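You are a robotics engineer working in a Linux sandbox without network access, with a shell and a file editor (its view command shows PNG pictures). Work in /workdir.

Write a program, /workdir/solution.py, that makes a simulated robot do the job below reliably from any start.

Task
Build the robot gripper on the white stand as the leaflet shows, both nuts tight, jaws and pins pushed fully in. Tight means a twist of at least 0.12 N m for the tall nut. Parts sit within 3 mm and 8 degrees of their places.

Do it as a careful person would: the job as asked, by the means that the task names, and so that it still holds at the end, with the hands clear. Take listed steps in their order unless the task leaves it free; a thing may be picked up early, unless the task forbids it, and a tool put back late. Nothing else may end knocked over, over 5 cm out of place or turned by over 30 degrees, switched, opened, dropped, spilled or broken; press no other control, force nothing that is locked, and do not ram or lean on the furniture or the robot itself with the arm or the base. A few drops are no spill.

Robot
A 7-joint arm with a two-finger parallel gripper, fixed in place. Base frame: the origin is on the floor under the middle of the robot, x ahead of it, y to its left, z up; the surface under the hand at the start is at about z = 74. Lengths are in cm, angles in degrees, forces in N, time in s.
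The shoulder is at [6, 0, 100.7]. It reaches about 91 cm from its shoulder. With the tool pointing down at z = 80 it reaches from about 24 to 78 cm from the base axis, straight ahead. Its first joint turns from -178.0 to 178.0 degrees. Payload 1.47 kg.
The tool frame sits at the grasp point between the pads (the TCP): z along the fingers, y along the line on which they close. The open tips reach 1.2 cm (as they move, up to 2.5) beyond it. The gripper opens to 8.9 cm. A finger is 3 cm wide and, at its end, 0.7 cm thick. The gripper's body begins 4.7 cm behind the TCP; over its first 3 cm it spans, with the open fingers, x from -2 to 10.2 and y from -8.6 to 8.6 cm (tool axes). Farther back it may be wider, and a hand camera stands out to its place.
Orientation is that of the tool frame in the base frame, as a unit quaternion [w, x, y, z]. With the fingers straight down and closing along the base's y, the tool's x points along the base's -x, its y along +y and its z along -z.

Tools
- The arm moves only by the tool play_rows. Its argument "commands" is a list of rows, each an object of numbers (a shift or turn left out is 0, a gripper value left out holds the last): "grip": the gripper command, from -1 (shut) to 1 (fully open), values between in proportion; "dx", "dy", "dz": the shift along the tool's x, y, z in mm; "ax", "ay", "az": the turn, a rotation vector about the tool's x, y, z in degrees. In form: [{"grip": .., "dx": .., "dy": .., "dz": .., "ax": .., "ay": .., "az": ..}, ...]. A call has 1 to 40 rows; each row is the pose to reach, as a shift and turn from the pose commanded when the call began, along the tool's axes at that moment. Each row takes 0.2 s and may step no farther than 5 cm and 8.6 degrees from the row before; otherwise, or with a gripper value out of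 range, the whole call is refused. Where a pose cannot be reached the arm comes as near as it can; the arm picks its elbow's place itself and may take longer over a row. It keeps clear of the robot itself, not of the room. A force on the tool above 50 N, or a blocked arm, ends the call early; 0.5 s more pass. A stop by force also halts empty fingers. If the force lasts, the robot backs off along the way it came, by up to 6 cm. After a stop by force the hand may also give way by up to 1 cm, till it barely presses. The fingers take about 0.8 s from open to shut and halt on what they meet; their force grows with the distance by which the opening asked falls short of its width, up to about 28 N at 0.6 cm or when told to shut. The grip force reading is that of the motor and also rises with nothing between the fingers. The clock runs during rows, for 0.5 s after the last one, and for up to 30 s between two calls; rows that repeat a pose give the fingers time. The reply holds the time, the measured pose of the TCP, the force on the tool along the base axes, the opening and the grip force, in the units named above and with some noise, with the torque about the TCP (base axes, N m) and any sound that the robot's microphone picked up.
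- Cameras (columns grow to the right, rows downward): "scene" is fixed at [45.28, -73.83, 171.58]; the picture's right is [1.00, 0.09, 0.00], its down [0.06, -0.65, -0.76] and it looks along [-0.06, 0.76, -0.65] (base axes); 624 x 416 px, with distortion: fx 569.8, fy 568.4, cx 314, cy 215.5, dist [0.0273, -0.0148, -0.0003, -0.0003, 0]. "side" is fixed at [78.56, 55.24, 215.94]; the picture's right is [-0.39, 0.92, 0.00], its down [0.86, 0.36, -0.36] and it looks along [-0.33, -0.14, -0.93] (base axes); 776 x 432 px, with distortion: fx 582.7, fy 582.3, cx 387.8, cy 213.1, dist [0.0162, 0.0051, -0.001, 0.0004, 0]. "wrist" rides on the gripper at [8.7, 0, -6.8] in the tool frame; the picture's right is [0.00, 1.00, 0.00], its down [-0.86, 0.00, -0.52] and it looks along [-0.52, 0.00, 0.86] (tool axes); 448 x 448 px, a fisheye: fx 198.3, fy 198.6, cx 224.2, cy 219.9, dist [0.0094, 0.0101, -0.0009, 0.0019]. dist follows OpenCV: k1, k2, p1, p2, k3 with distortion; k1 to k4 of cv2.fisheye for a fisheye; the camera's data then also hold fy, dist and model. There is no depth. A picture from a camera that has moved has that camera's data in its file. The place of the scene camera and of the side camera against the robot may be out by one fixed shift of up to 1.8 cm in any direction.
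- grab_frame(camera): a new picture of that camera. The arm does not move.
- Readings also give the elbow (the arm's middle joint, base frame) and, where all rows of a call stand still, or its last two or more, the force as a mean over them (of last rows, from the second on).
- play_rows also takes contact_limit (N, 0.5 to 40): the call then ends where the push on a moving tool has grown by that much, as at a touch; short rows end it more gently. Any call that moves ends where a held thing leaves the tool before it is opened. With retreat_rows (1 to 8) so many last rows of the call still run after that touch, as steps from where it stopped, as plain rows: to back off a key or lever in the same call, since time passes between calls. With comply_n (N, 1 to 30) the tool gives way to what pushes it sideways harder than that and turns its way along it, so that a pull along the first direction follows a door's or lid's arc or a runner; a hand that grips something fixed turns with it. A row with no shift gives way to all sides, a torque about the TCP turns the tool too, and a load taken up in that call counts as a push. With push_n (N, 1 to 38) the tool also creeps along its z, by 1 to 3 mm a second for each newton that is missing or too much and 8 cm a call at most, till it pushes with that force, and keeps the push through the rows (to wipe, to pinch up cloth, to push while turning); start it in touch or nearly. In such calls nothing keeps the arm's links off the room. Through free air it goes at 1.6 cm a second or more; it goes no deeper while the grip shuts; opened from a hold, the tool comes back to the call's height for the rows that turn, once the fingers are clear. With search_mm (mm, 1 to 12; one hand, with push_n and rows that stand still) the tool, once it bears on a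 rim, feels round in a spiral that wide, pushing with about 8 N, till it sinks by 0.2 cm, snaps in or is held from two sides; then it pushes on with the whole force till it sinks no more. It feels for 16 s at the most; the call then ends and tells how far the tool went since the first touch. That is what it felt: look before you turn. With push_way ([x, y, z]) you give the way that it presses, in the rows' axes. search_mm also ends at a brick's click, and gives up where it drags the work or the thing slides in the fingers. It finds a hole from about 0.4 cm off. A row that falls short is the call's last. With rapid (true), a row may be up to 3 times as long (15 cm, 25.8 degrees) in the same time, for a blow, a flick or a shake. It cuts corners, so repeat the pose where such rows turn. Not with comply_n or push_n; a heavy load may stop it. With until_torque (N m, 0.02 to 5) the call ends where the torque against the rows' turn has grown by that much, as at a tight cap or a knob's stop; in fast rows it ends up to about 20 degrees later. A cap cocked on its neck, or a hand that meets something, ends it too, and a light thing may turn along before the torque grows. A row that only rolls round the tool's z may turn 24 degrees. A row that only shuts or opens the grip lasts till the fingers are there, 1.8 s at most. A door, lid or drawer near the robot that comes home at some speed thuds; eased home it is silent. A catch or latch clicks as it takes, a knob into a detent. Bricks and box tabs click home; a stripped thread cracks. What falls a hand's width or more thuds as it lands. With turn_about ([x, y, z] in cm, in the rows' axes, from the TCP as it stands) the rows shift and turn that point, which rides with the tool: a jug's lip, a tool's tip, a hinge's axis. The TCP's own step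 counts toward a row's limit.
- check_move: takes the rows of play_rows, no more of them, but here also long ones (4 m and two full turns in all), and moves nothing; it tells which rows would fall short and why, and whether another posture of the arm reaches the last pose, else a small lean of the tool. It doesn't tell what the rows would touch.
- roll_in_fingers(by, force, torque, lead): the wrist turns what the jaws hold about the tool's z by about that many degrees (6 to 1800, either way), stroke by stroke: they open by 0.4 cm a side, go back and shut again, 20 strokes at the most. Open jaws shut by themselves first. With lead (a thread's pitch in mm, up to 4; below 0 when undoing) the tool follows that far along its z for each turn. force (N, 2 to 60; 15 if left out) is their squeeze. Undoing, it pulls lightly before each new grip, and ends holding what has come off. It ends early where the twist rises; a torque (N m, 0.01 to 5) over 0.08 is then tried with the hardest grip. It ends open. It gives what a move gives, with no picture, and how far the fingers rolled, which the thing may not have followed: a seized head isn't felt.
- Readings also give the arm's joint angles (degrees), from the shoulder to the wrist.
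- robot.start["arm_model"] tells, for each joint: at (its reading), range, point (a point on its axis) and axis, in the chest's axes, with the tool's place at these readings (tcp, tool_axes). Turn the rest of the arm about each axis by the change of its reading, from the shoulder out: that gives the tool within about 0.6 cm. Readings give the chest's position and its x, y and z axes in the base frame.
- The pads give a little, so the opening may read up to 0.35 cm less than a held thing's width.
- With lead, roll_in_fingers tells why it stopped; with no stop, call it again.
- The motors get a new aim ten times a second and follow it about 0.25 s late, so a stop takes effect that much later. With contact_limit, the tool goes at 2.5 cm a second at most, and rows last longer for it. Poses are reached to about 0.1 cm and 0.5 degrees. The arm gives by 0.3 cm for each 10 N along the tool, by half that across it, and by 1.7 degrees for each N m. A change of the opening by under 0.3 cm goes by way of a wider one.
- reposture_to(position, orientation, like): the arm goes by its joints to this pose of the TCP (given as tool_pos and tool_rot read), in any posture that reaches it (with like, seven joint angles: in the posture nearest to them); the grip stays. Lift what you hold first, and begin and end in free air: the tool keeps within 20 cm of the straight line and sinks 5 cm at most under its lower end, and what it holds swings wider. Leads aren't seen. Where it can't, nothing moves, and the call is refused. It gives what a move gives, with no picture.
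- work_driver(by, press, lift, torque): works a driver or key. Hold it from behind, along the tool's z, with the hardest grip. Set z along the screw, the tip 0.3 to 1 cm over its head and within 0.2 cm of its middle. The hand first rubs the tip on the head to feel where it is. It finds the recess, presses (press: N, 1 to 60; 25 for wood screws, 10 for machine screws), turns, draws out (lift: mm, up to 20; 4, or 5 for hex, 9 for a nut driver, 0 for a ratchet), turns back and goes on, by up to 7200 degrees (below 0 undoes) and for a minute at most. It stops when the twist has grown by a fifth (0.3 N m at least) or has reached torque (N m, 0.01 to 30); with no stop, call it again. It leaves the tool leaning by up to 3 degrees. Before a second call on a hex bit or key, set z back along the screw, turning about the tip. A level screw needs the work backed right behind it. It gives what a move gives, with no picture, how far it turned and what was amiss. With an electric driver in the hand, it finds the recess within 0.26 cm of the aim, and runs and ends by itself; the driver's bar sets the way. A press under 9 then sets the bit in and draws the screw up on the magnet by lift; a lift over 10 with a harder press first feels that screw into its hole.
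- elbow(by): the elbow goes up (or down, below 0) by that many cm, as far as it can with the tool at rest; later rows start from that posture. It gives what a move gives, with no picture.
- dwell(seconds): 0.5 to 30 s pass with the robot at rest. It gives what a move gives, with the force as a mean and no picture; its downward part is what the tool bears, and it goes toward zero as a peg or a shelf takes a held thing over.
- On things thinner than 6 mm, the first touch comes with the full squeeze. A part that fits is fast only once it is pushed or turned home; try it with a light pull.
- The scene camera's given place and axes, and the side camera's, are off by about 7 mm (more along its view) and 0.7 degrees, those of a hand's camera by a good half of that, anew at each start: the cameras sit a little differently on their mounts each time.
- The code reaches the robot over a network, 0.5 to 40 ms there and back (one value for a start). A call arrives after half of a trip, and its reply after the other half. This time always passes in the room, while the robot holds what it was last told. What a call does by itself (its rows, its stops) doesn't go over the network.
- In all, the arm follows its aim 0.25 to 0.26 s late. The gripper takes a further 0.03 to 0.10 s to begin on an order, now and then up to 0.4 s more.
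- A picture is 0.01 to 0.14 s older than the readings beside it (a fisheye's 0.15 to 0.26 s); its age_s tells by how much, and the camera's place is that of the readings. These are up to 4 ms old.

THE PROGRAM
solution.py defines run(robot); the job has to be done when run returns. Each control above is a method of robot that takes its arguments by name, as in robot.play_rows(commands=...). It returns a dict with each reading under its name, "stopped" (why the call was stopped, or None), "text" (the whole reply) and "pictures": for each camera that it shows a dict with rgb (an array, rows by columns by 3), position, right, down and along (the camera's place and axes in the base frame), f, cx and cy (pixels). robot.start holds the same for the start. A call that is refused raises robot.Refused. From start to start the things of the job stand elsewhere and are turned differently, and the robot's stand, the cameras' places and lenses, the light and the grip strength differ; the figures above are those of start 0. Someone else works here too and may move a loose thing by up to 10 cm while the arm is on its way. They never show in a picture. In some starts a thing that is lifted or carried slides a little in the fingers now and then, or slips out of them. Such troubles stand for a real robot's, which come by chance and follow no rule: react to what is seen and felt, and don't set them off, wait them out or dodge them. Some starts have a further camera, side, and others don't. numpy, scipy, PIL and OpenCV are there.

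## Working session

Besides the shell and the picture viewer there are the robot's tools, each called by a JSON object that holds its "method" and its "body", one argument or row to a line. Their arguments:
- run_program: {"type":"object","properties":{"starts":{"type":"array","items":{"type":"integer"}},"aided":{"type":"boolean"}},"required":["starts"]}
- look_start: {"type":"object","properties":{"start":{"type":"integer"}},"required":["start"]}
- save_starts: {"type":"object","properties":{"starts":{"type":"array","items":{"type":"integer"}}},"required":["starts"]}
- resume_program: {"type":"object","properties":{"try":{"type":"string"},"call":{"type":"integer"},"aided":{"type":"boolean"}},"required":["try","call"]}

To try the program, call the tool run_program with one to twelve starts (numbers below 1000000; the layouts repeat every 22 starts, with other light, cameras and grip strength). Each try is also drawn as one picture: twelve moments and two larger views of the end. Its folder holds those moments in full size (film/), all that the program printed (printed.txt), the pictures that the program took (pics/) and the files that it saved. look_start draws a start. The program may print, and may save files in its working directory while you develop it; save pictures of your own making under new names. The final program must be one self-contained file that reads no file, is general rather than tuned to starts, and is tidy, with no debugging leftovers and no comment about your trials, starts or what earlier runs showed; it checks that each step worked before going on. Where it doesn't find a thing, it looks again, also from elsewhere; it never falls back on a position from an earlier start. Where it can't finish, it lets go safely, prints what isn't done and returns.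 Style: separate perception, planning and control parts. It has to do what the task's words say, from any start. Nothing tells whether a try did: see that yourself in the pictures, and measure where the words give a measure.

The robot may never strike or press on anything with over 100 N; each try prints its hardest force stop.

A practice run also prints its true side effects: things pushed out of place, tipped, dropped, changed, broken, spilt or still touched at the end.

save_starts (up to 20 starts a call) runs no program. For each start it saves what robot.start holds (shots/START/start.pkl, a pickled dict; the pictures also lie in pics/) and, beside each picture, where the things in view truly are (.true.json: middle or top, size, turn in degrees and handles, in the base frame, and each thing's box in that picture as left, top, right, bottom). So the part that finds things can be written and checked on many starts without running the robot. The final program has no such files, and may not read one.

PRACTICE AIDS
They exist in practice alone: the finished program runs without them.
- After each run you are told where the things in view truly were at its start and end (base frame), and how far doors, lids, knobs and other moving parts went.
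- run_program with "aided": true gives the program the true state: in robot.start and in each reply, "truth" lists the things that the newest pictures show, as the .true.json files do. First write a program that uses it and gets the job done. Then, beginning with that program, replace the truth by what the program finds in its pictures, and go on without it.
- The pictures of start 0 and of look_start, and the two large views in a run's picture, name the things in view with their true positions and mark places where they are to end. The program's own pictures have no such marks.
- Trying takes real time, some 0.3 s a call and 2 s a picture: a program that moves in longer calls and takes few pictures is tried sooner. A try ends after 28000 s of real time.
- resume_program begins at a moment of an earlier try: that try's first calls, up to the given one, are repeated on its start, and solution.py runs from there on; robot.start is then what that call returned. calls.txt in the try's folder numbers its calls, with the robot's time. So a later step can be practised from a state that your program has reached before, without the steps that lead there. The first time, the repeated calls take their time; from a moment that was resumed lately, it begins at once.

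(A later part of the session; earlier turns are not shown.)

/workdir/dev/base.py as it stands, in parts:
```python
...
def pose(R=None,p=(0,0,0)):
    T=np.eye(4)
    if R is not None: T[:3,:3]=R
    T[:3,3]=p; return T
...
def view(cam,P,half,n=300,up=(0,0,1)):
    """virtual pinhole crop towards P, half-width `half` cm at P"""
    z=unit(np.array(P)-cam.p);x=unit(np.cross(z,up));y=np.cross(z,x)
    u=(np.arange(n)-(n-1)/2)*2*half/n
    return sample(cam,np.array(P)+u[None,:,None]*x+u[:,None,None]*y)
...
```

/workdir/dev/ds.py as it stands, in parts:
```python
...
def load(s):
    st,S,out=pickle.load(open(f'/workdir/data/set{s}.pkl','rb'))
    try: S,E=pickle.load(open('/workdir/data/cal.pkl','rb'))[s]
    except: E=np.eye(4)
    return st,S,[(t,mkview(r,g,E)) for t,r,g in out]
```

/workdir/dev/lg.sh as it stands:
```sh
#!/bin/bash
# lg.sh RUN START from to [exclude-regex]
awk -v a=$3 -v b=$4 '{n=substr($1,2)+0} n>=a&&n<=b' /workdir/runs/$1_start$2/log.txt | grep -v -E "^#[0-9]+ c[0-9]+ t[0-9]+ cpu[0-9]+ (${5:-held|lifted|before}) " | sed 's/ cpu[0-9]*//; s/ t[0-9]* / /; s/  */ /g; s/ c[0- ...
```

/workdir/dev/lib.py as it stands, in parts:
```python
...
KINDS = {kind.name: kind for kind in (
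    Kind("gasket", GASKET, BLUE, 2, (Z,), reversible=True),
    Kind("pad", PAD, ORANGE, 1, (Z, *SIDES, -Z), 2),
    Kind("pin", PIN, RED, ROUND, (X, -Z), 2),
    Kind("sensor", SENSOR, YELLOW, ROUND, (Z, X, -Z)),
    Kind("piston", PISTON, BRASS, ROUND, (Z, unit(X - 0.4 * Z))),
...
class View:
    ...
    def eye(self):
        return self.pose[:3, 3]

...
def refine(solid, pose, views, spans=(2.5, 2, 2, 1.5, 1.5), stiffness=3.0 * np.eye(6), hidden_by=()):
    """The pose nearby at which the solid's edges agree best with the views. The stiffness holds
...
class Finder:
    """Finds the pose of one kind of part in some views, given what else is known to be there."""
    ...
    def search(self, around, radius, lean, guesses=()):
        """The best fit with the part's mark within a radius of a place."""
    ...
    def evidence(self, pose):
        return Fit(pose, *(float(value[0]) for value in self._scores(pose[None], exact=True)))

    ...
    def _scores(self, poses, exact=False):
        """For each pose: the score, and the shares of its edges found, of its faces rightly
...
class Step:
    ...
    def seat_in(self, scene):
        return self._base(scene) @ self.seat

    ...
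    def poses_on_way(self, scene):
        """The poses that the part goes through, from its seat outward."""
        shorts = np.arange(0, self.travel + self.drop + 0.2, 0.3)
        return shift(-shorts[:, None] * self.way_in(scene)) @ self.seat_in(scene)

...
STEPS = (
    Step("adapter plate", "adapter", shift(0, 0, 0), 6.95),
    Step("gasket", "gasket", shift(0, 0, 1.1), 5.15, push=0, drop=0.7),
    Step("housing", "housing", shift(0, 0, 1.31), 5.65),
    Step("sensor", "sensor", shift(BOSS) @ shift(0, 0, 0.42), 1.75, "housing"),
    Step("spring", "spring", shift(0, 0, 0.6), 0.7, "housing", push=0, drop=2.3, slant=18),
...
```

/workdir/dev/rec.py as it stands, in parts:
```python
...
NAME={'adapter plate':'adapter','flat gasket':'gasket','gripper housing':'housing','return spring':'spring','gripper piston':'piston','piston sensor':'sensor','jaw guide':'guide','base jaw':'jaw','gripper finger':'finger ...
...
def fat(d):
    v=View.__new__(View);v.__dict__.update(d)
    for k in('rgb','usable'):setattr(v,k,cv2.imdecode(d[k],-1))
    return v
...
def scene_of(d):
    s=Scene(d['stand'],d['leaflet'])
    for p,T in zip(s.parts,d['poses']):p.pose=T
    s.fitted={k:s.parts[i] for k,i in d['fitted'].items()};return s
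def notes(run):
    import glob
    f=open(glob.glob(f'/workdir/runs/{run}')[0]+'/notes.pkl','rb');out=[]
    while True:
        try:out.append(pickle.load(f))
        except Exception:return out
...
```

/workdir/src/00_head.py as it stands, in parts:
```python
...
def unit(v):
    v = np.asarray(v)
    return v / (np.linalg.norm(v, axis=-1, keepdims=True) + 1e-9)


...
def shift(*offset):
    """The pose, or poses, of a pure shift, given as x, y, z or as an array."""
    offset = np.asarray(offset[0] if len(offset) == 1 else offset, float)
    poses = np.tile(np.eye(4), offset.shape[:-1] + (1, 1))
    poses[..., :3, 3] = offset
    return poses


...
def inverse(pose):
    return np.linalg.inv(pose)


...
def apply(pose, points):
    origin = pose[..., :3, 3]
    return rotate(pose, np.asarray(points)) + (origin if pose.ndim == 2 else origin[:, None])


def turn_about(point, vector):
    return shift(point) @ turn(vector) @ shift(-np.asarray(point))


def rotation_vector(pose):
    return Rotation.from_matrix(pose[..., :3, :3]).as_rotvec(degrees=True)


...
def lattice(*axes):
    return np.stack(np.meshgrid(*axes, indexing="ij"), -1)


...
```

View /workdir/pics/v.png

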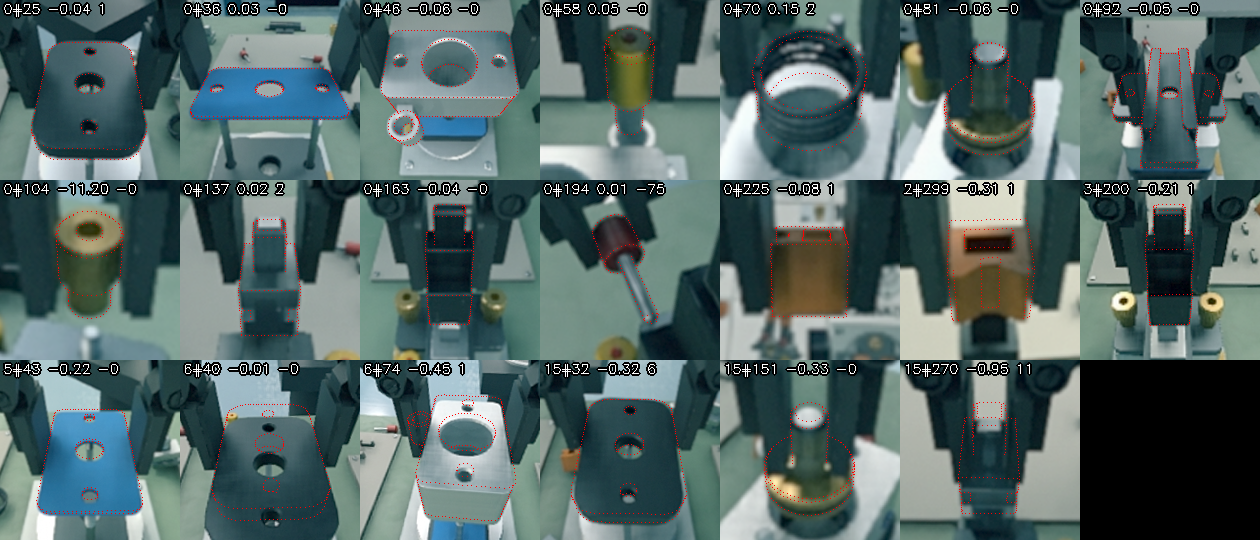

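```bash
cd /workdir/dev; cat > h3.py <<'E'
from rec import *
R=pickle.load(open('../data/held.pkl','rb'))
def slid(kind,pose,view,scene):
    tool=view.tool;y=tool[:3,1];down=unit(-Z+y*y[2]);mid=apply(pose,kind.solid.middle)
    f=Finder(kind,[view],scene)
    g=lattice(np.arange(-.2,1.45,.08),np.arange(-18,19,3)).reshape(-1,2)
    P=shift(g[:,:1]*down)@turn_about(mid,g[:,1:]*y)@pose
    sc=f._scores(P)[0]
    stiff=np.zeros((6,6));stiff[:3,:3]=1e6*(np.eye(3)-np.outer(down,down));stiff[3:,3:]=1e6*(np.eye(3)-np.outer(y,y));stiff+=np.diag([3,3,3,20,20,20.])
    fits=[f.evidence(refine(kind.solid,p,[view],(2,1.5,1.5),stiff)) for p in (pose,*P[np.argsort(-sc)[:3]])]
    return f.evidence(pose),fits[0],max(fits,key=lambda f:f.score)
out=[];t=time.time()
for s,i,tag,k,T,v,st,e,tl in R:
    v=fat(v);kind=KINDS[k];a,b,c=slid(kind,T,v,scene_of(st));m=apply(T,kind.solid.middle)
    def d(f):return (apply(f.pose,kind.solid.middle)-m)[2],rotation_vector(f.pose@inverse(T))@v.tool[:3,1]
    out.append((s,i,tag,k,e,tl,a,b,c,d(b),d(c)))
print(time.time()-t)
pickle.dump(out,open('../data/h3.pkl','wb'))
for k in KINDS:
    O=[o for o in out if o[3]==k and not 0.19<np.linalg.norm(o[4])<2]
    print(k,len(O),'dz',np.percentile([o[10][0] for o in O],[0,10,50,90,100]),'pitch',np.percentile([abs(o[10][1]) for o in O],[50,90,100]),'edges',np.percentile([o[8].edges for o in O],[0,10,50]))
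for s,i,tag,k,e,tl,a,b,c,db,dc in out:
    if 0.19<np.linalg.norm(e)<2 or abs(dc[0])>.2 or abs(dc[1])>5:print(s,i,tag,k,e,round(tl),np.array(db),np.array(dc),np.array([a.score,b.score,c.score]),np.array([a.edges,b.edges,c.edges,c.shown]))
E
python3 h3.py
```

```text
46.765424728393555
gasket 21 dz [-0.06  0.04  0.09  0.13  0.14] pitch [0.35 2.92 3.39] edges [0.61 0.64 0.67]
pad 31 dz [-0.22  0.01  0.06  0.1   0.23] pitch [ 2.32  3.41 11.43] edges [0.35 0.55 0.67]
pin 40 dz [-0.67 -0.28 -0.06  0.1   0.16] pitch [ 3.87 13.94 17.66] edges [0.2  0.45 0.56]
sensor 28 dz [-0.03  0.06  0.16  0.22  0.25] pitch [ 1.07  3.26 19.36] edges [0.   0.46 0.58]
piston 22 dz [-0.01  0.05  0.14  0.19  0.22] pitch [2.9  4.43 4.88] edges [0.47 0.54 0.64]
nut 69 dz [-0.23  0.03  0.08  0.13  0.25] pitch [0.59 1.34 3.29] edges [0.49 0.58 0.64]
housing 26 dz [0.01 0.04 0.07 0.09 0.13] pitch [0.44 0.66 1.01] edges [0.41 0.59 0.69]
guide 23 dz [-0.09  0.02  0.09  0.14  0.19] pitch [0.52 1.95 3.52] edges [0.4  0.5  0.57]
adapter 23 dz [-0.06  0.01  0.06  0.14  0.17] pitch [0.41 0.75 0.8 ] edges [0.38 0.53 0.62]
finger 41 dz [-0.24  0.    0.08  0.13  0.24] pitch [0.51 1.16 3.02] edges [0.24 0.49 0.64]
spring 23 dz [-0.66 -0.52 -0.16  0.19  0.26] pitch [11.91 16.81 19.36] edges [0.28 0.38 0.46]
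jaw 40 dz [-0.32 -0.01  0.08  0.12  0.18] pitch [ 0.59  2.7  16.2 ] edges [0.35 0.48 0.55]
0 68 held spring [ 0.02 -0.04  0.13] 1 [0.02 0.49] [ 0.2 -5.9] [2.51 2.98 5.48] [0.28 0.31 0.47 0.71]
0 70 ready spring [ 0.01 -0.03  0.15] 2 [ 0.04 -2.03] [  0.26 -12.1 ] [-0.19  0.63  3.92] [0.3  0.33 0.48 0.71]
0 148 held jaw [-0.01  0.07 -0.02] 0 [ 0.05 -1.79] [ -0.32 -12.42] [3.23 4.24 4.9 ] [0.47 0.51 0.5  0.76]
0 192 held pin [-0.04 -0.   -0.01] -90 [-0.03 -4.52] [ -0.2  -14.65] [1.58 2.08 2.15] [0.33 0.39 0.4  0.68]
1 70 ready spring [0.   0.01 0.08] 3 [-0.06 -0.05] [ -0.14 -17.51] [1.88 3.24 6.39] [0.41 0.49 0.58 0.79]
2 61 held sensor [0.05 0.04 0.04] 0 [-0.01 -1.78] [0.21 5.75] [-0.74 -0.62  0.94] [0.42 0.44 0.67 0.52]
2 73 held spring [0.04 0.   0.02] 0 [-0.01 -0.07] [-0.16  8.4 ] [2.85 2.86 6.01] [0.24 0.24 0.43 0.7 ]
2 75 ready spring [-0.   -0.02  0.03] 0 [ 0.03 -2.39] [ -0.32 -14.55] [-0.47  1.59  2.48] [0.32 0.42 0.45 0.78]
2 86 ready piston [ 0.01 -0.02 -0.01] 0 [0.02 0.79] [ 0.2  -4.88] [1.49 1.73 2.71] [0.49 0.52 0.69 0.31]
2 122 held nut [  4.17 -26.59  -8.76] 0 [-0.2   1.78] [-0.23  0.93] [1.35 4.8  5.01] [0.14 0.53 0.55 0.65]
2 266 held pin [ 0.06 -0.02 -0.09] -72 [-0.05 -4.62] [-0.06 -5.62] [4.33 5.34 5.42] [0.55 0.64 0.65 0.7 ]
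2 268 ready pin [ 0.04 -0.01 -0.02] -70 [-0.06 -5.42] [-0.06 -5.42] [1.94 3.12 3.12] [0.36 0.51 0.51 0.6 ]
2 279 held pin [-0.   -0.   -0.08] -89 [0.02 0.32] [-0.11  7.33] [2.25 2.35 2.89] [0.39 0.41 0.53 0.6 ]
2 284 held pin [ 0.01 -0.03 -0.08] -80 [0.06 1.19] [-0.11 -6.21] [3.48 3.7  3.96] [0.54 0.58 0.57 0.65]
2 299 ready pad [ 0.04  0.   -0.31] 1 [0.1  2.75] [-0.22  0.86] [0.62 1.51 6.21] [0.14 0.28 0.73 0.53]
2 387 held pad [ 0.07 -0.05 -0.01] 9 [-0.08  7.21] [ 0.23 -3.38] [3.67 5.03 5.23] [0.22 0.52 0.58 0.4 ]
3 65 held sensor [ 0.06 -0.11 -0.05] 0 [0.01 3.87] [0.22 5.73] [4.85 5.14 5.27] [0.41 0.44 0.47 0.58]
3 82 held spring [-0.06  0.1  -0.04] 5 [ 0.02 -0.39] [ 0.03 -6.58] [6.04 6.09 9.4 ] [0.38 0.39 0.6  0.69]
3 84 ready spring [ 0.    0.01 -0.01] 5 [ 0.05 -1.03] [  0.05 -11.77] [1.55 2.58 5.36] [0.41 0.46 0.59 0.7 ]
3 95 ready piston [ 0.03  0.02 -0.08] 0 [ 0.07 -0.28] [ 0.22 -4.17] [0.41 0.65 1.63] [0.46 0.52 0.69 0.25]
3 200 ready finger [-0.05  0.05 -0.21] 1 [-0.09 -0.97] [-0.11 -1.33] [1.55 3.49 3.73] [0.53 0.66 0.67 0.64]
4 68 held spring [ 0.02 -0.06 -0.02] -8 [-0.04  0.98] [-0.38 19.36] [3.33 4.11 7.32] [0.21 0.25 0.33 0.75]
4 74 held spring [ 0.03 -0.04  0.02] 0 [ 0.02 -0.53] [-0.51 14.78] [6.71 6.82 9.35] [0.36 0.38 0.48 0.74]
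4 76 ready spring [ 0.04  0.06 -0.04] 0 [ 0.03 -1.82] [  0.06 -17.18] [0.53 1.28 2.68] [0.31 0.35 0.43 0.71]
5 43 ready gasket [-0.03  0.05 -0.22] 0 [-0.14 -0.27] [-0.16 -0.4 ] [26.89 40.96 41.26] [0.33 0.73 0.74 0.83]
5 63 held sensor [ 0.03 -0.01  0.05] 0 [ 0.05 -1.97] [0.2  0.94] [1.11 1.49 3.13] [0.24 0.29 0.56 0.51]
5 65 ready sensor [-0.08  0.03 -0.01] 0 [-0.03  0.08] [ 0.23 -0.89] [0.61 0.63 2.21] [0.18 0.18 0.45 0.51]
5 75 held spring [ 0.04 -0.03  0.05] -3 [-0.03 -0.25] [-0.21  3.24] [7.1  7.62 8.25] [0.37 0.4  0.46 0.87]
5 77 ready spring [ 0.01 -0.04 -0.1 ] 7 [-0.    0.28] [ 0.13 14.76] [2.52 2.58 3.79] [0.46 0.47 0.57 0.82]
6 38 held adapter [1.04 1.25 0.04] 0 [0.03 0.15] [-1.36 -4.56] [-2.15 -2.11 11.77] [0.11 0.11 0.22 0.93]
6 40 ready adapter [ 1.59 -0.03 -0.01] 0 [ 0.  -0.4] [-1.41 -5.7 ] [12.95 12.86 29.12] [0.13 0.13 0.21 0.92]
6 74 ready housing [ 0.05 -0.01 -0.45] 1 [-0.05  0.29] [-0.42 -0.32] [12.15 13.07 32.66] [0.22 0.24 0.69 0.68]
6 112 held spring [ 0.04 -0.01 -0.01] 0 [-0.   -1.13] [-0.52 11.91] [5.74 6.11 9.41] [0.4  0.43 0.58 0.75]
6 114 ready spring [-0.03 -0.01 -0.07] 0 [ 0.01 -0.42] [ -0.38 -14.41] [2.99 2.95 4.69] [0.47 0.47 0.52 0.76]
6 162 held nut [-5.15 41.85  9.08] -90 [ 0.22 -2.75] [0.25 1.34] [3.63 5.32 5.75] [0.39 0.58 0.63 0.68]
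7 113 held sensor [-0.08 -0.06  0.02] 1 [ 0.06 -0.28] [0.25 0.74] [1.48 1.58 3.06] [0.26 0.27 0.56 0.47]
7 115 ready sensor [ 0.03 -0.04  0.01] 0 [-0.04  1.24] [ 0.04 19.36] [1.43 1.43 2.54] [0.3  0.3  0.48 0.52]
7 125 held spring [-0.02  0.01 -0.  ] 0 [-0.03  0.94] [-0.51 14.98] [4.33 5.11 6.96] [0.29 0.32 0.38 0.76]
8 56 held sensor [-0.02 -0.    0.04] 0 [0.15 0.68] [ 0.22 -1.58] [-0.27  1.61  1.7 ] [0.35 0.63 0.66 0.5 ]
8 68 held spring [-0.01  0.    0.01] 0 [ 0.03 -2.22] [-0.66 14.71] [4.64 5.56 8.54] [0.31 0.38 0.43 0.77]
8 183 held finger [-0.02  0.01  0.04] 0 [-0.23  1.75] [-0.24  1.16] [4.49 7.04 7.22] [0.36 0.49 0.49 0.69]
8 234 held pin [1.54 1.91 0.16] 37 [-0.09  1.66] [-0.41 16.45] [-0.77 -0.32  0.16] [0.33 0.42 0.52 0.32]
8 243 held pin [1.14 1.47 1.14] 84 [-0.03 -2.22] [-0.59  5.18] [-3.45 -3.15 -2.92] [0.08 0.1  0.2  0.7 ]
13 62 held sensor [0.   0.02 0.01] 0 [ 0.17 -0.77] [ 0.22 -2.09] [0.66 2.57 2.64] [0.37 0.67 0.71 0.49]
13 73 held sensor [-0.06  0.04 -0.24] 0 [-0.06  2.06] [-0.3  15.39] [1.22 1.41 2.25] [0.44 0.48 0.55 0.37]
13 84 held spring [ 0.06 -0.    0.01] 0 [ 0.01 -1.15] [-0.52 15.33] [5.61 5.83 7.78] [0.34 0.36 0.42 0.76]
13 86 ready spring [0.01 0.08 0.01] 0 [ 0.05 -2.23] [  0.2  -11.05] [0.27 1.63 1.83] [0.34 0.41 0.41 0.69]
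13 241 held pin [ 0.05  0.   -0.04] -90 [ 0.02 -5.74] [ 0.01 -6.27] [2.64 4.05 4.1 ] [0.34 0.5  0.5  0.65]
15 32 ready adapter [-0.09  0.04 -0.32] 6 [-0.04 -2.15] [-0.11 -3.66] [30.85 35.43 38.11] [0.31 0.42 0.48 0.84]
15 132 ready spring [ 0.07 -0.01  0.01] 0 [-0.05 -0.93] [ 0.1  -5.54] [0.65 2.25 5.28] [0.3  0.39 0.55 0.7 ]
15 151 ready piston [ 0.01 -0.   -0.33] 0 [0.01 1.54] [-0.12 -4.2 ] [2.67 2.86 3.97] [0.41 0.45 0.57 0.37]
15 162 held piston [-0.08 -0.03 -0.22] 0 [ 0.03 -3.54] [ 0.03 -3.54] [-0.43  0.01  0.01] [0.43 0.53 0.53 0.24]
15 268 held jaw [-0.06  0.02 -0.05] 0 [0.03 1.11] [ -0.27 -16.2 ] [1.73 2.43 2.48] [0.35 0.4  0.35 0.7 ]
15 270 ready jaw [ 0.04  0.09 -0.95] 11 [-0.17  4.33] [ -1.12 -19.39] [-1.22 -0.11 -0.  ] [0.2  0.33 0.37 0.49]
15 310 held finger [-0.03 -0.02  0.  ] 0 [ 0.08 -1.07] [0.24 1.44] [-2.69 -0.64 -0.44] [0.43 0.54 0.52 0.63]
15 344 held pin [-0.02  0.02 -0.03] -90 [ 0.06 -3.41] [ 0.04 -5.64] [3.28 3.87 3.93] [0.46 0.52 0.52 0.64]
15 355 held pin [-0.02  0.02 -0.11] -78 [0.04 1.59] [-0.67 17.66] [-0.01  0.17  0.28] [0.35 0.51 0.52 0.12]
15 373 held pin [-0.02  0.02 -0.03] 47 [-0.05 -3.79] [-0.06 -5.17] [1.9  2.73 2.82] [0.26 0.37 0.38 0.66]
15 375 ready pin [ 0.1   0.06 -0.02] 62 [-0.04 -2.17] [ -0.26 -14.5 ] [3.45 3.75 3.85] [0.55 0.59 0.61 0.66]
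15 384 held pin [ 0.01 -0.01 -0.02] 75 [-0.04  0.99] [-0.21 -7.08] [-0.3   0.05  0.17] [0.39 0.5  0.52 0.24]
15 420 held pin [ 0.03  0.   -0.05] 77 [-0.1   2.36] [ -0.43 -13.88] [-0.47  0.14  0.2 ] [0.31 0.59 0.56 0.18]
15 443 held pad [-0.01  0.02 -0.04] 0 [-0.02 -1.36] [ -0.   -11.43] [4.27 4.28 4.91] [0.24 0.26 0.35 0.53]
15 448 held pad [0.02 0.04 0.02] 3 [0.01 2.18] [-0.22 -6.55] [1.93 2.26 5.06] [0.29 0.34 0.55 0.61]
```

```bash
cd /workdir/dev; cat > h4.py <<'E'
from rec import *
R=pickle.load(open('../data/held.pkl','rb'))
D=np.arange(-.24,1.3,.06);A=np.arange(-15,16,5)
def slid(kind,pose,view,scene):
    tool=view.tool;y=tool[:3,1];down=unit(-Z+y*y[2]);mid=apply(pose,kind.solid.middle)
    f=Finder(kind,[view],scene)
    g=lattice(D,A).reshape(-1,2)
    P=shift(g[:,:1]*down)@turn_about(mid,g[:,1:]*y)@pose
    f.others=[]
    return np.array(f._scores(P,True)).reshape(4,len(D),len(A))
out=[];t=time.time()
for s,i,tag,k,T,v,st,e,tl in R:
    if tag=='ready':out.append((s,i,k,e,tl,slid(KINDS[k],T,fat(v),scene_of(st))))
print(time.time()-t)
pickle.dump(out,open('../data/h4.pkl','wb'))
E
python3 h4.py; cat > h5.py <<'E'
from rec import *
out=pickle.load(open('../data/h4.pkl','rb'))
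D=np.arange(-.24,1.3,.06);A=np.arange(-15,16,5)
for s in sorted({o[0] for o in out}):print(s,np.percentile([D[o[5][1,:,3].argmax()] for o in out if o[0]==s and o[2] not in('spring','pin')],[20,50,80]),end=' ')
print()
for s,i,k,e,tl,S in out:
    q=S[1]+.3*S[2]-.008*abs(A)-.05*abs(D[:,None]+.08);b=np.unravel_index(q.argmax(),q.shape);q0=q[1:6,3].max()
    if q.max()-q0>.03 or .19<np.linalg.norm(e)<2 or S[1][b]<.4:print(s,i,k,e,round(tl),'d %.2f a %d gain %.2f edges %.2f col %.2f shown %.2f'%(D[b[0]]+.08,A[b[1]],q.max()-q0,S[1][b],S[2][b],S[3][b]))
E
python3 h5.py
```

```text
31.649702548980713
0 [-0.12 -0.09  0.  ] 1 [-0.14 -0.06 -0.06] 2 [-0.12 -0.09 -0.06] 3 [-0.12 -0.06 -0.06] 4 [-0.12 -0.12 -0.07] 5 [-0.12 -0.12 -0.06] 6 [-0.12 -0.12 -0.06] 7 [-0.12 -0.12 -0.06] 8 [-0.12 -0.12 -0.06] 13 [-0.17 -0.12 -0.07] 15 [-0.06 -0.06 -0.04] 
0 70 spring [ 0.01 -0.03  0.15] 2 d -0.16 a -5 gain 0.14 edges 0.47 col 0.08 shown 0.70
0 81 piston [ 0.02  0.04 -0.06] 0 d -0.10 a -5 gain 0.08 edges 0.65 col 0.36 shown 0.29
1 58 sensor [-0.03 -0.    0.01] 0 d -0.16 a 0 gain 0.07 edges 0.65 col 0.57 shown 0.50
1 81 piston [0.03 0.03 0.01] 0 d -0.04 a -5 gain 0.05 edges 0.74 col 0.30 shown 0.35
2 75 spring [-0.   -0.02  0.03] 0 d -0.04 a 0 gain 0.00 edges 0.39 col -0.08 shown 0.69
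2 86 piston [ 0.01 -0.02 -0.01] 0 d -0.10 a -5 gain 0.09 edges 0.67 col 0.08 shown 0.31
2 286 pin [ 0.06 -0.07 -0.08] -63 d 0.20 a -5 gain 0.05 edges 0.69 col 0.52 shown 0.65
2 299 pad [ 0.04  0.   -0.31] 1 d 0.32 a 0 gain 0.44 edges 0.68 col 0.58 shown 0.53
3 84 spring [ 0.    0.01 -0.01] 5 d -0.04 a -10 gain 0.05 edges 0.59 col 0.02 shown 0.69
3 95 piston [ 0.03  0.02 -0.08] 0 d -0.16 a -5 gain 0.12 edges 0.66 col -0.08 shown 0.25
3 200 finger [-0.05  0.05 -0.21] 1 d 0.20 a 0 gain 0.03 edges 0.61 col -0.18 shown 0.64
4 76 spring [ 0.04  0.06 -0.04] 0 d -0.04 a -5 gain 0.03 edges 0.46 col 0.05 shown 0.68
5 43 gasket [-0.03  0.05 -0.22] 0 d 0.20 a 0 gain 0.19 edges 0.69 col 0.95 shown 0.83
6 40 adapter [ 1.59 -0.03 -0.01] 0 d 0.44 a 10 gain 0.11 edges 0.27 col 0.75 shown 0.85
6 74 housing [ 0.05 -0.01 -0.45] 1 d 0.50 a 0 gain 0.42 edges 0.67 col 0.44 shown 0.68
6 125 piston [ 0.07 -0.01 -0.07] 0 d -0.10 a -5 gain 0.07 edges 0.71 col 0.42 shown 0.33
7 115 sensor [ 0.03 -0.04  0.01] 0 d -0.16 a 0 gain 0.13 edges 0.52 col 0.39 shown 0.47
7 138 piston [ 0.    0.03 -0.02] 0 d -0.10 a -5 gain 0.07 edges 0.63 col 0.31 shown 0.29
8 81 piston [-0.02 -0.01  0.03] 0 d -0.10 a -5 gain 0.05 edges 0.64 col 0.31 shown 0.34
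13 97 piston [-0.01  0.01 -0.08] 0 d -0.10 a -5 gain 0.06 edges 0.60 col 0.27 shown 0.30
15 32 adapter [-0.09  0.04 -0.32] 6 d 0.26 a -5 gain 0.09 edges 0.47 col 0.80 shown 0.84
15 151 piston [ 0.01 -0.   -0.33] 0 d 0.20 a -5 gain 0.12 edges 0.57 col 0.41 shown 0.37
15 270 jaw [ 0.04  0.09 -0.95] 11 d 0.50 a -5 gain 0.10 edges 0.39 col -0.12 shown 0.40
15 333 finger [ 0.04 -0.04 -0.03] 0 d 0.02 a 0 gain 0.00 edges 0.37 col -0.29 shown 0.55
```

```bash
cd /workdir/dev; cat > q1.py <<'E'
from rec import *
from collections import defaultdict
L=defaultdict(list);B=defaultdict(list);C=defaultdict(list);Ab=defaultdict(list)
for s in (0,1,2,3,4,5,6,7,8,13,15):
    prev=None;step=None
    for i,d in enumerate(notes(f'010_start{s}')):
        if d['tag'] in('locate','before','check'):
            k,T=d['things'][0];c=[x for x in d['truth'] or () if NAME.get(x['name'])==k];m=apply(T,KINDS[k].solid.middle)
            e=min([np.linalg.norm(x['centre']-m) for x in c],default=99);a=d['a'][1:] if d['tag']=='locate' else d['a']
            if e>.35 and not(k=='nut' and e>5):print(s,i,d['tag'],k,np.array(a[:3]),'q %.2f err %.1f'%(.7*a[0]+.3*a[1],e))
            else:{'locate':L,'before':B,'check':C}[d['tag']][k].append((a[0],.7*a[0]+.3*a[1]))
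            if d['tag']=='check':prev=d
        if d['tag']=='STEP' and 0<d['a'][0]<17 and prev:
            sc=scene_of(d['state']);st=STEPS[d['a'][0]];f=Finder(KINDS[st.kind],[fat(v) for v in prev['views']],sc)
            g=max(map(f.evidence,st.poses_on_way(sc)),key=lambda f:f.score).pose
            fit=max((f.evidence(refine(f.solid,p,f.views,hidden_by=f.others)) for p in(st.seat_in(sc),g)),key=lambda f:f.score)
            Ab[st.kind].append((fit.edges,fit.quality))
for k in KINDS:
    print(f'{k:8}',*[f'{n} e{np.percentile(np.array(X_[k])[:,0],p)} q{np.percentile(np.array(X_[k])[:,1],p)}' for n,X_,p in(('loc',L,[0,50]),('bef',B,[0,50]),('chk',C,[0,50]),('abs',Ab,[50,100]))])
E
python3 q1.py 2>&1 | sed 's/\([ \[-]\)0\./\1./g'
```

```text
2 379 check pad [ .21 -.66  .99] q -.05 err 5.4
2 402 check pad [ .21 -.67  .99] q -.05 err 5.4
2 406 locate pad [.45 .55 1.88] q .48 err .8
3 204 check finger [.27 .36 .96] q .29 err .9
5 21 before adapter [ .04 -.94  1.  ] q -.26 err 9.0
5 23 locate adapter [ .05 -.84  1.78] q -.22 err 8.4
6 31 before adapter [ .08 -.18  1.  ] q .00 err 3.6
6 34 locate adapter [.32 .38 2.02] q .34 err 1.6
6 36 before adapter [ .2 -.   1. ] q .14 err 1.6
7 46 locate housing [.25 .25 3.74] q .25 err 2.6
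8 219 check pin [.28 .24 .48] q .27 err .7
8 222 locate pin [.38 .48 4.01] q .41 err 1.4
8 225 before pin [ .28 -.    .83] q .19 err 1.4
8 229 locate pin [.42 .3  5.42] q .39 err 2.5
8 232 before pin [.29 .24 .61] q .27 err 2.5
8 238 locate pin [.37 .39 2.55] q .38 err 2.2
8 241 before pin [.2  .25 1.  ] q .21 err 2.2
13 104 before guide [ .14 -.13  .86] q .06 err 3.0
13 107 locate guide [.19 .45 1.58] q .27 err 1.5
15 121 before spring [ .02 -.91  1.  ] q -.26 err 5.2
15 123 locate spring [ .03 -.95  2.18] q -.26 err 4.5
15 155 check piston [.58 .4  .9 ] q .52 err .4
gasket   loc e[.78 .83] q[.83 .87] bef e[.65 .74] q[.74 .8 ] chk e[.7  .76] q[.77 .81] abs e[.28 .33] q[-.1  -.07]
pad      loc e[.46 .73] q[.58 .79] bef e[.42 .66] q[.54 .74] chk e[.69 .75] q[.76 .8 ] abs e[.21 .31] q[-.14 -.03]
pin      loc e[.57 .63] q[.62 .69] bef e[.42 .62] q[.38 .66] chk e[.59 .63] q[.64 .68] abs e[.19 .26] q[-.15 -.1 ]
sensor   loc e[.53 .62] q[.59 .61] bef e[.46 .56] q[.36 .55] chk e[.63 .71] q[.62 .69] abs e[.24 .28] q[-.12 -.08]
piston   loc e[.58 .71] q[.5  .65] bef e[.61 .72] q[.49 .66] chk e[.57 .66] q[.52 .59] abs e[.4  .44] q[.01 .04]
nut      loc e[.54 .7 ] q[.61 .74] bef e[.44 .67] q[.55 .71] chk e[.59 .69] q[.64 .72] abs e[.16 .22] q[-.18 -.12]
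housing  loc e[.61 .69] q[.58 .66] bef e[.53 .69] q[.52 .66] chk e[.67 .7 ] q[.59 .6 ] abs e[.15 .19] q[-.12 -.07]
guide    loc e[.48 .64] q[.54 .66] bef e[.43 .58] q[.55 .66] chk e[.58 .64] q[.43 .47] abs e[.23 .25] q[-.    .04]
Traceback (most recent call last):
  File "/workdir/dev/q1.py", line 19, in <module>
    print(f'{k:8}',*[f'{n} e{np.percentile(np.array(X_[k])[:,0],p)} q{np.percentile(np.array(X_[k])[:,1],p)}' for n,X_,p in(('loc',L,[0,50]),('bef',B,[0,50]),('chk',C,[0,50]),('abs',Ab,[50,100]))])
                                           ~~~~~~~~~~~~~~~^^^^^
IndexError: too many indices for array: array is 1-dimensional, but 2 were indexed
```

```bash
cd /workdir/dev; sed -i 's/^for k in KINDS:/Ab["adapter"]=[(0,0)]\nfor k in list(KINDS)[8:]:/; s/:print(s,i,d/:0 and print(s,i,d/' q1.py; python3 q1.py 2>&1 | sed 's/\([ \[-]\)0\./\1./g'; ./lg.sh 010 2 383 412 | cut -c1-110; ./lg.sh 010 3 198 212
```

```text
adapter  loc e[.61 .72] q[.54 .71] bef e[.49 .63] q[.55 .68] chk e[.63 .73] q[.47 .53] abs e[. .] q[. .]
finger   loc e[.53 .62] q[.57 .64] bef e[.41 .64] q[.43 .68] chk e[.48 .59] q[.55 .62] abs e[.18 .24] q[-.08 -.04]
spring   loc e[.39 .5 ] q[.48 .54] bef e[.31 .43] q[.43 .51] chk e[.51 .58] q[.24 .29] abs e[.27 .3 ] q[.08 .11]
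jaw      loc e[.5  .58] q[.42 .54] bef e[.43 .62] q[.38 .54] chk e[.48 .58] q[.2  .34] abs e[.19 .23] q[-.05 -.  ]
#383 locate pad .46 .86 .19 17.49 [ .09 -.08 -.12] tilt 90/80
#384 plan pad False 5.80 2.00 9.59 30.00
#386 shut 2.07 2.00 [-.08 .05 .11] [.2, -.4, -.1]
#388 locate pad .70 .95 .35 2.76 [-.03 .04 -.01] tilt 90/90
#389 plan pad False 5.45 2.20 30.00 60.00
#391 shut 2.19 2.20 [-.06 -.04 -.02] [-.5, .0, .5]
#393 locate pad .75 .92 .02 .52 [-. .03 -.01] tilt 0/0
#394 plan pad True .09 2.20 .00 .00
#396 shut 2.18 2.20 [-.01 .05 -.07] [.6, .1, .7]
#399 ready 2.18 [-.08 .06 .03] tilt 0/0
#400 in True 1.71 [-.4, -.2, .4]
#401 search stopped in row 5: it sank and bears again, or is held from two sides; the commanded pose is now th
#402 check .21 -.67 .99 [.03 .11 6.5 ] [-.89 1.24 -5.15] tilt 137/4
#403 MISHAP the part does not sit in its place
#404 spot pad .30 .56 [ .06 -.33 -.31] tilt 137/101
#405 unsure pad .40 .51 [-.11 -.69 -.31] tilt 137/97
#406 locate pad .45 .55 1.88 172.13 [ .05 -.57 -.5 ] tilt 137/96
#407 MISHAP the hand has no room at the pad
#408 END 
#200 ready 2.08 [-.05 .05 -.21] tilt 1/0
#201 in True .21 [-.4, .3, -.2]
#202 push .19 [-2.2, -2.4, 11.2]
#203 search .21 [.5, -2.1, 11.2]
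#204 check .27 .36 .96 [-.05 .04 2.8 ] [-.58 .67 .08] tilt 0/2
#205 support right finger [-. -.01 . ] .18 [-.06 .02 .03] tilt 0/0
#206 support left finger [ .04 .02 -. ] -1.95 [-.55 .65 .03] tilt 0/0
#207 STEP 13 right pin 281
#208 locate pin .72 .71 .11 23.71 [ .07 -.03 . ] tilt 155/90
#209 plan pin True 2.67 1.38 .00 15.00
#211 shut 1.40 1.38 [-. .01 .06] [-.3, -.8, -.5]
```

```bash
cd /workdir; for s in 0 1 2 3 4 5 6 7 8 13 15; do echo -n "s$s F=$(grep -o 'grip_force: [0-9.]*' runs/010_start$s/rec.txt | sort -k2 -n | tail -5 | head -1 | cut -d' ' -f2): "; grep " roll " runs/010_start$s/log.txt | head -9 | python3 -c "
import sys,re
for l in sys.stdin:
    w=l.split();m=re.search(r'about ([\d.]+)',l);print(w[5],'OK' if 'asked for' in l else 'slip'+m[1] if m else '-',end=' | ')
print()"; done; grep roll_in runs/010_start3/rec.txt | sed -n '3,4p' | sed 's/tool_rot[^|]*|//; s/joint angles[^|]*|//' | cut -c1-800;  grep roll_in runs/010_start0/rec.txt | sed -n '3p' | sed 's/tool_rot[^|]*|//; s/joint angles[^|]*|//'| cut -c1-800
```

```text
s0 F=28.5: 1060.00 - | 1080.00 - | 900.00 - | 900.00 - | 184.00 OK | 1070.00 - | 1070.00 - | 900.00 - | 363.00 OK | 
s1 F=28.6: 1050.00 - | 1080.00 - | 246.00 slip0.15 | 386.00 slip0.17 | 940.00 - | 1050.00 - | 207.00 OK | 1050.00 - | 1080.00 - | 
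s2 F=28.5: 1050.00 - | 1080.00 - | 900.00 - | 816.00 - | 884.00 - | 1050.00 - | 209.00 slip0.18 | 313.00 slip0.19 | 189.00 OK | 
s3 F=28.5: 1050.00 - | 1080.00 - | 900.00 - | 194.00 slip0.19 | 334.00 slip0.18 | 179.00 slip0.18 | 169.00 OK | 1060.00 - | 1080.00 - | 
s4 F=28.5: 1060.00 - | 1070.00 - | 363.00 OK | 1090.00 - | 1080.00 - | 478.00 - | 304.00 slip0.15 | 970.00 - | 219.00 slip0.16 | 
s5 F=24.4: 1050.00 - | 1080.00 - | 900.00 - | 530.00 - | 209.00 slip0.14 | 1050.00 - | 900.00 - | 210.00 slip0.15 | 473.00 slip0.17 | 
s6 F=28.4: 1070.00 - | 1080.00 - | 452.00 slip0.19 | 433.00 OK | 1090.00 - | 1080.00 - | 183.00 slip0.17 | 153.00 slip0.19 | 870.00 - | 
s7 F=28.6: 1070.00 - | 1070.00 - | 250.00 slip0.15 | 94.00 slip0.17 | 890.00 - | 1070.00 - | 261.00 slip0.17 | 736.00 - | 113.00 slip0.18 | 
s8 F=28.4: 1060.00 - | 1080.00 - | 428.00 slip0.18 | 93.00 OK | 1090.00 - | 1070.00 - | 645.00 - | 194.00 OK | 
s13 F=25.5: 1050.00 - | 1080.00 - | 900.00 - | 508.00 slip0.18 | 353.00 OK | 1060.00 - | 1070.00 - | 183.00 slip0.16 | 252.00 slip0.17 | 
s15 F=28.4: 1050.00 - | 1080.00 - | 389.00 slip0.18 | 709.00 - | 215.00 slip0.19 | 870.00 - | 600.00 - | 329.00 slip0.18 | 1030.00 - | 
470 roll_in_fingers {'by': 1800, 'force': 15, 'torque': 0.2, 'lead': 1.0} =>  clock: 815.5 | tool_pos: [39.58, 29.71, 86.85] |  ft_force: [-0.2, -1.3, 0.5] | mean force: [-0.09, 0.1, 0.05] | torque: [-0.02, -0.02, -0.01] | finger_gap: 2.55 | grip_force: 0.1 |  fingers rolled: 900.0 | strokes: 6
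471 roll_in_fingers {'by': 1800, 'force': 15, 'torque': 0.2, 'lead': 1.0} => it turns too hard, or the strokes slip, at about 0.19 N m clock: 853.1 | tool_pos: [39.61, 29.71, 86.87] |  ft_force: [0.9, -0.9, -0.6] | mean force: [0.05, -0.1, -0.08] | torque: [0.02, 0.0, -0.03] | finger_gap: 2.53 | grip_force: 0.1 |  fingers rolled: 194.0 | strokes: 4 | stopped: it turns too hard, or the strokes slip, at about 0.19 N m
391 roll_in_fingers {'by': 1800, 'force': 15, 'torque': 0.2, 'lead': 1.0} =>  clock: 702.4 | tool_pos: [32.53, 36.72, 86.51] |  ft_force: [0.1, 0.4, 0.0] | mean force: [-0.16, 0.11, -0.17] | torque: [-0.03, -0.02, -0.02] | finger_gap: 2.54 | grip_force: 0.0 |  fingers rolled: 900.0 | strokes: 6
```

```bash
cd /workdir/dev; ./lg.sh 010 15 32 110 "held|lifted|before|shut|support" | cut -c1-100 | grep -v "spot \(pad\|pin\|nut\|finger\|jaw\|sensor\|piston\|spring\|guide\)"; tail -qn1 ../runs/010_start{0,1,15}/log.txt; python3 -c "
from rec import *
N=notes('010_start15')
for i,d in enumerate(N[:100]):
    if d['tag']=='resurvey':print(i,[(apply(inverse(d['state']['stand']),np.array(x['centre'])),x['tilt']) for x in d['truth'] if 'adapter' in x['name']])
"
```

```text
#32 ready 5.61 [-.09 .04 -.32] tilt 6/0
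#33 in True .54 [-1.1, -6.5, 4.1]
#34 push 1.07 [1.2, 4.2, .7]
#35 MISHAP the part has slipped out of the fingers
#36 resurvey 
#37 spot gasket .79 .92 [ .01 .1 -.02] tilt 18/17
#46 spot housing .59 .31 [-.03 -. -.05] tilt 0/0
#53 MISHAP the adapter is nowhere to be seen
#54 resurvey 
#55 spot gasket .79 .91 [.03 .08 .04] tilt 18/17
#64 spot housing .56 .32 [-.04 -.02 -.05] tilt 0/0
#71 MISHAP the adapter is nowhere to be seen
#72 resurvey 
#73 spot adapter .39 .20 [ 1.06 -.03 -.14] tilt 0/4
#74 locate adapter .61 .39 1.03 179.71 [-.01 -.04 -.07] tilt 0/0
#75 plan adapter True .57 5.60 .00 .00
#79 in False -.01 [-.6, 1.2, 3.8]
#80 push -.03 [-1.3, -.4, 8.8]
#81 check .63 .43 .95 [-.06 .06 .25] [ .03 .06 -.02] tilt 0/0
#82 STEP 1 gasket 280
#83 locate gasket .78 .95 .03 .53 [.05 .07 .02] tilt 18/17
#84 plan gasket True 5.50 7.80 2.46 15.00
#89 ready 7.80 [-. .04 .04] tilt 0/0
#90 in True 3.49 [.2, .8, .4]
#91 search stopped in row 5: it sank and bears again, or is held from two sides; the commanded pose 
#92 check .70 .93 .94 [.01 .05 .48] [ .01 .01 -.06] tilt 0/0
#93 STEP 2 housing 280
#94 locate housing .62 .55 .08 .02 [ .02 .03 -.05] tilt 0/0
#95 plan housing True 4.12 7.80 30.00 30.00
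#100 ready 7.80 [-.01 .1 .01] tilt 0/0
#101 in True .04 [.6, -.2, -1.5]
#102 push .03 [-2.6, -2.9, 5.2]
#103 check .69 .34 .97 [.02 .07 .46] [ .06 -.04 -.08] tilt 0/0
#105 STEP 3 sensor 280
#106 locate sensor .59 .62 .08 9.76 [-.03 .06 . ] tilt 0/0
#107 plan sensor True 1.52 1.48 15.00 15.00
#246 c922 t1711 cpu83 END 
#292 c1005 t2791 cpu79 END 
#464 c1706 t3707 cpu258 END 
36 [(array([-0.06, -0.01,  0.45]), 0)]
54 [(array([-0.06, -0.01,  0.45]), 0)]
72 [(array([-0.06, -0.01,  0.45]), 0)]
```

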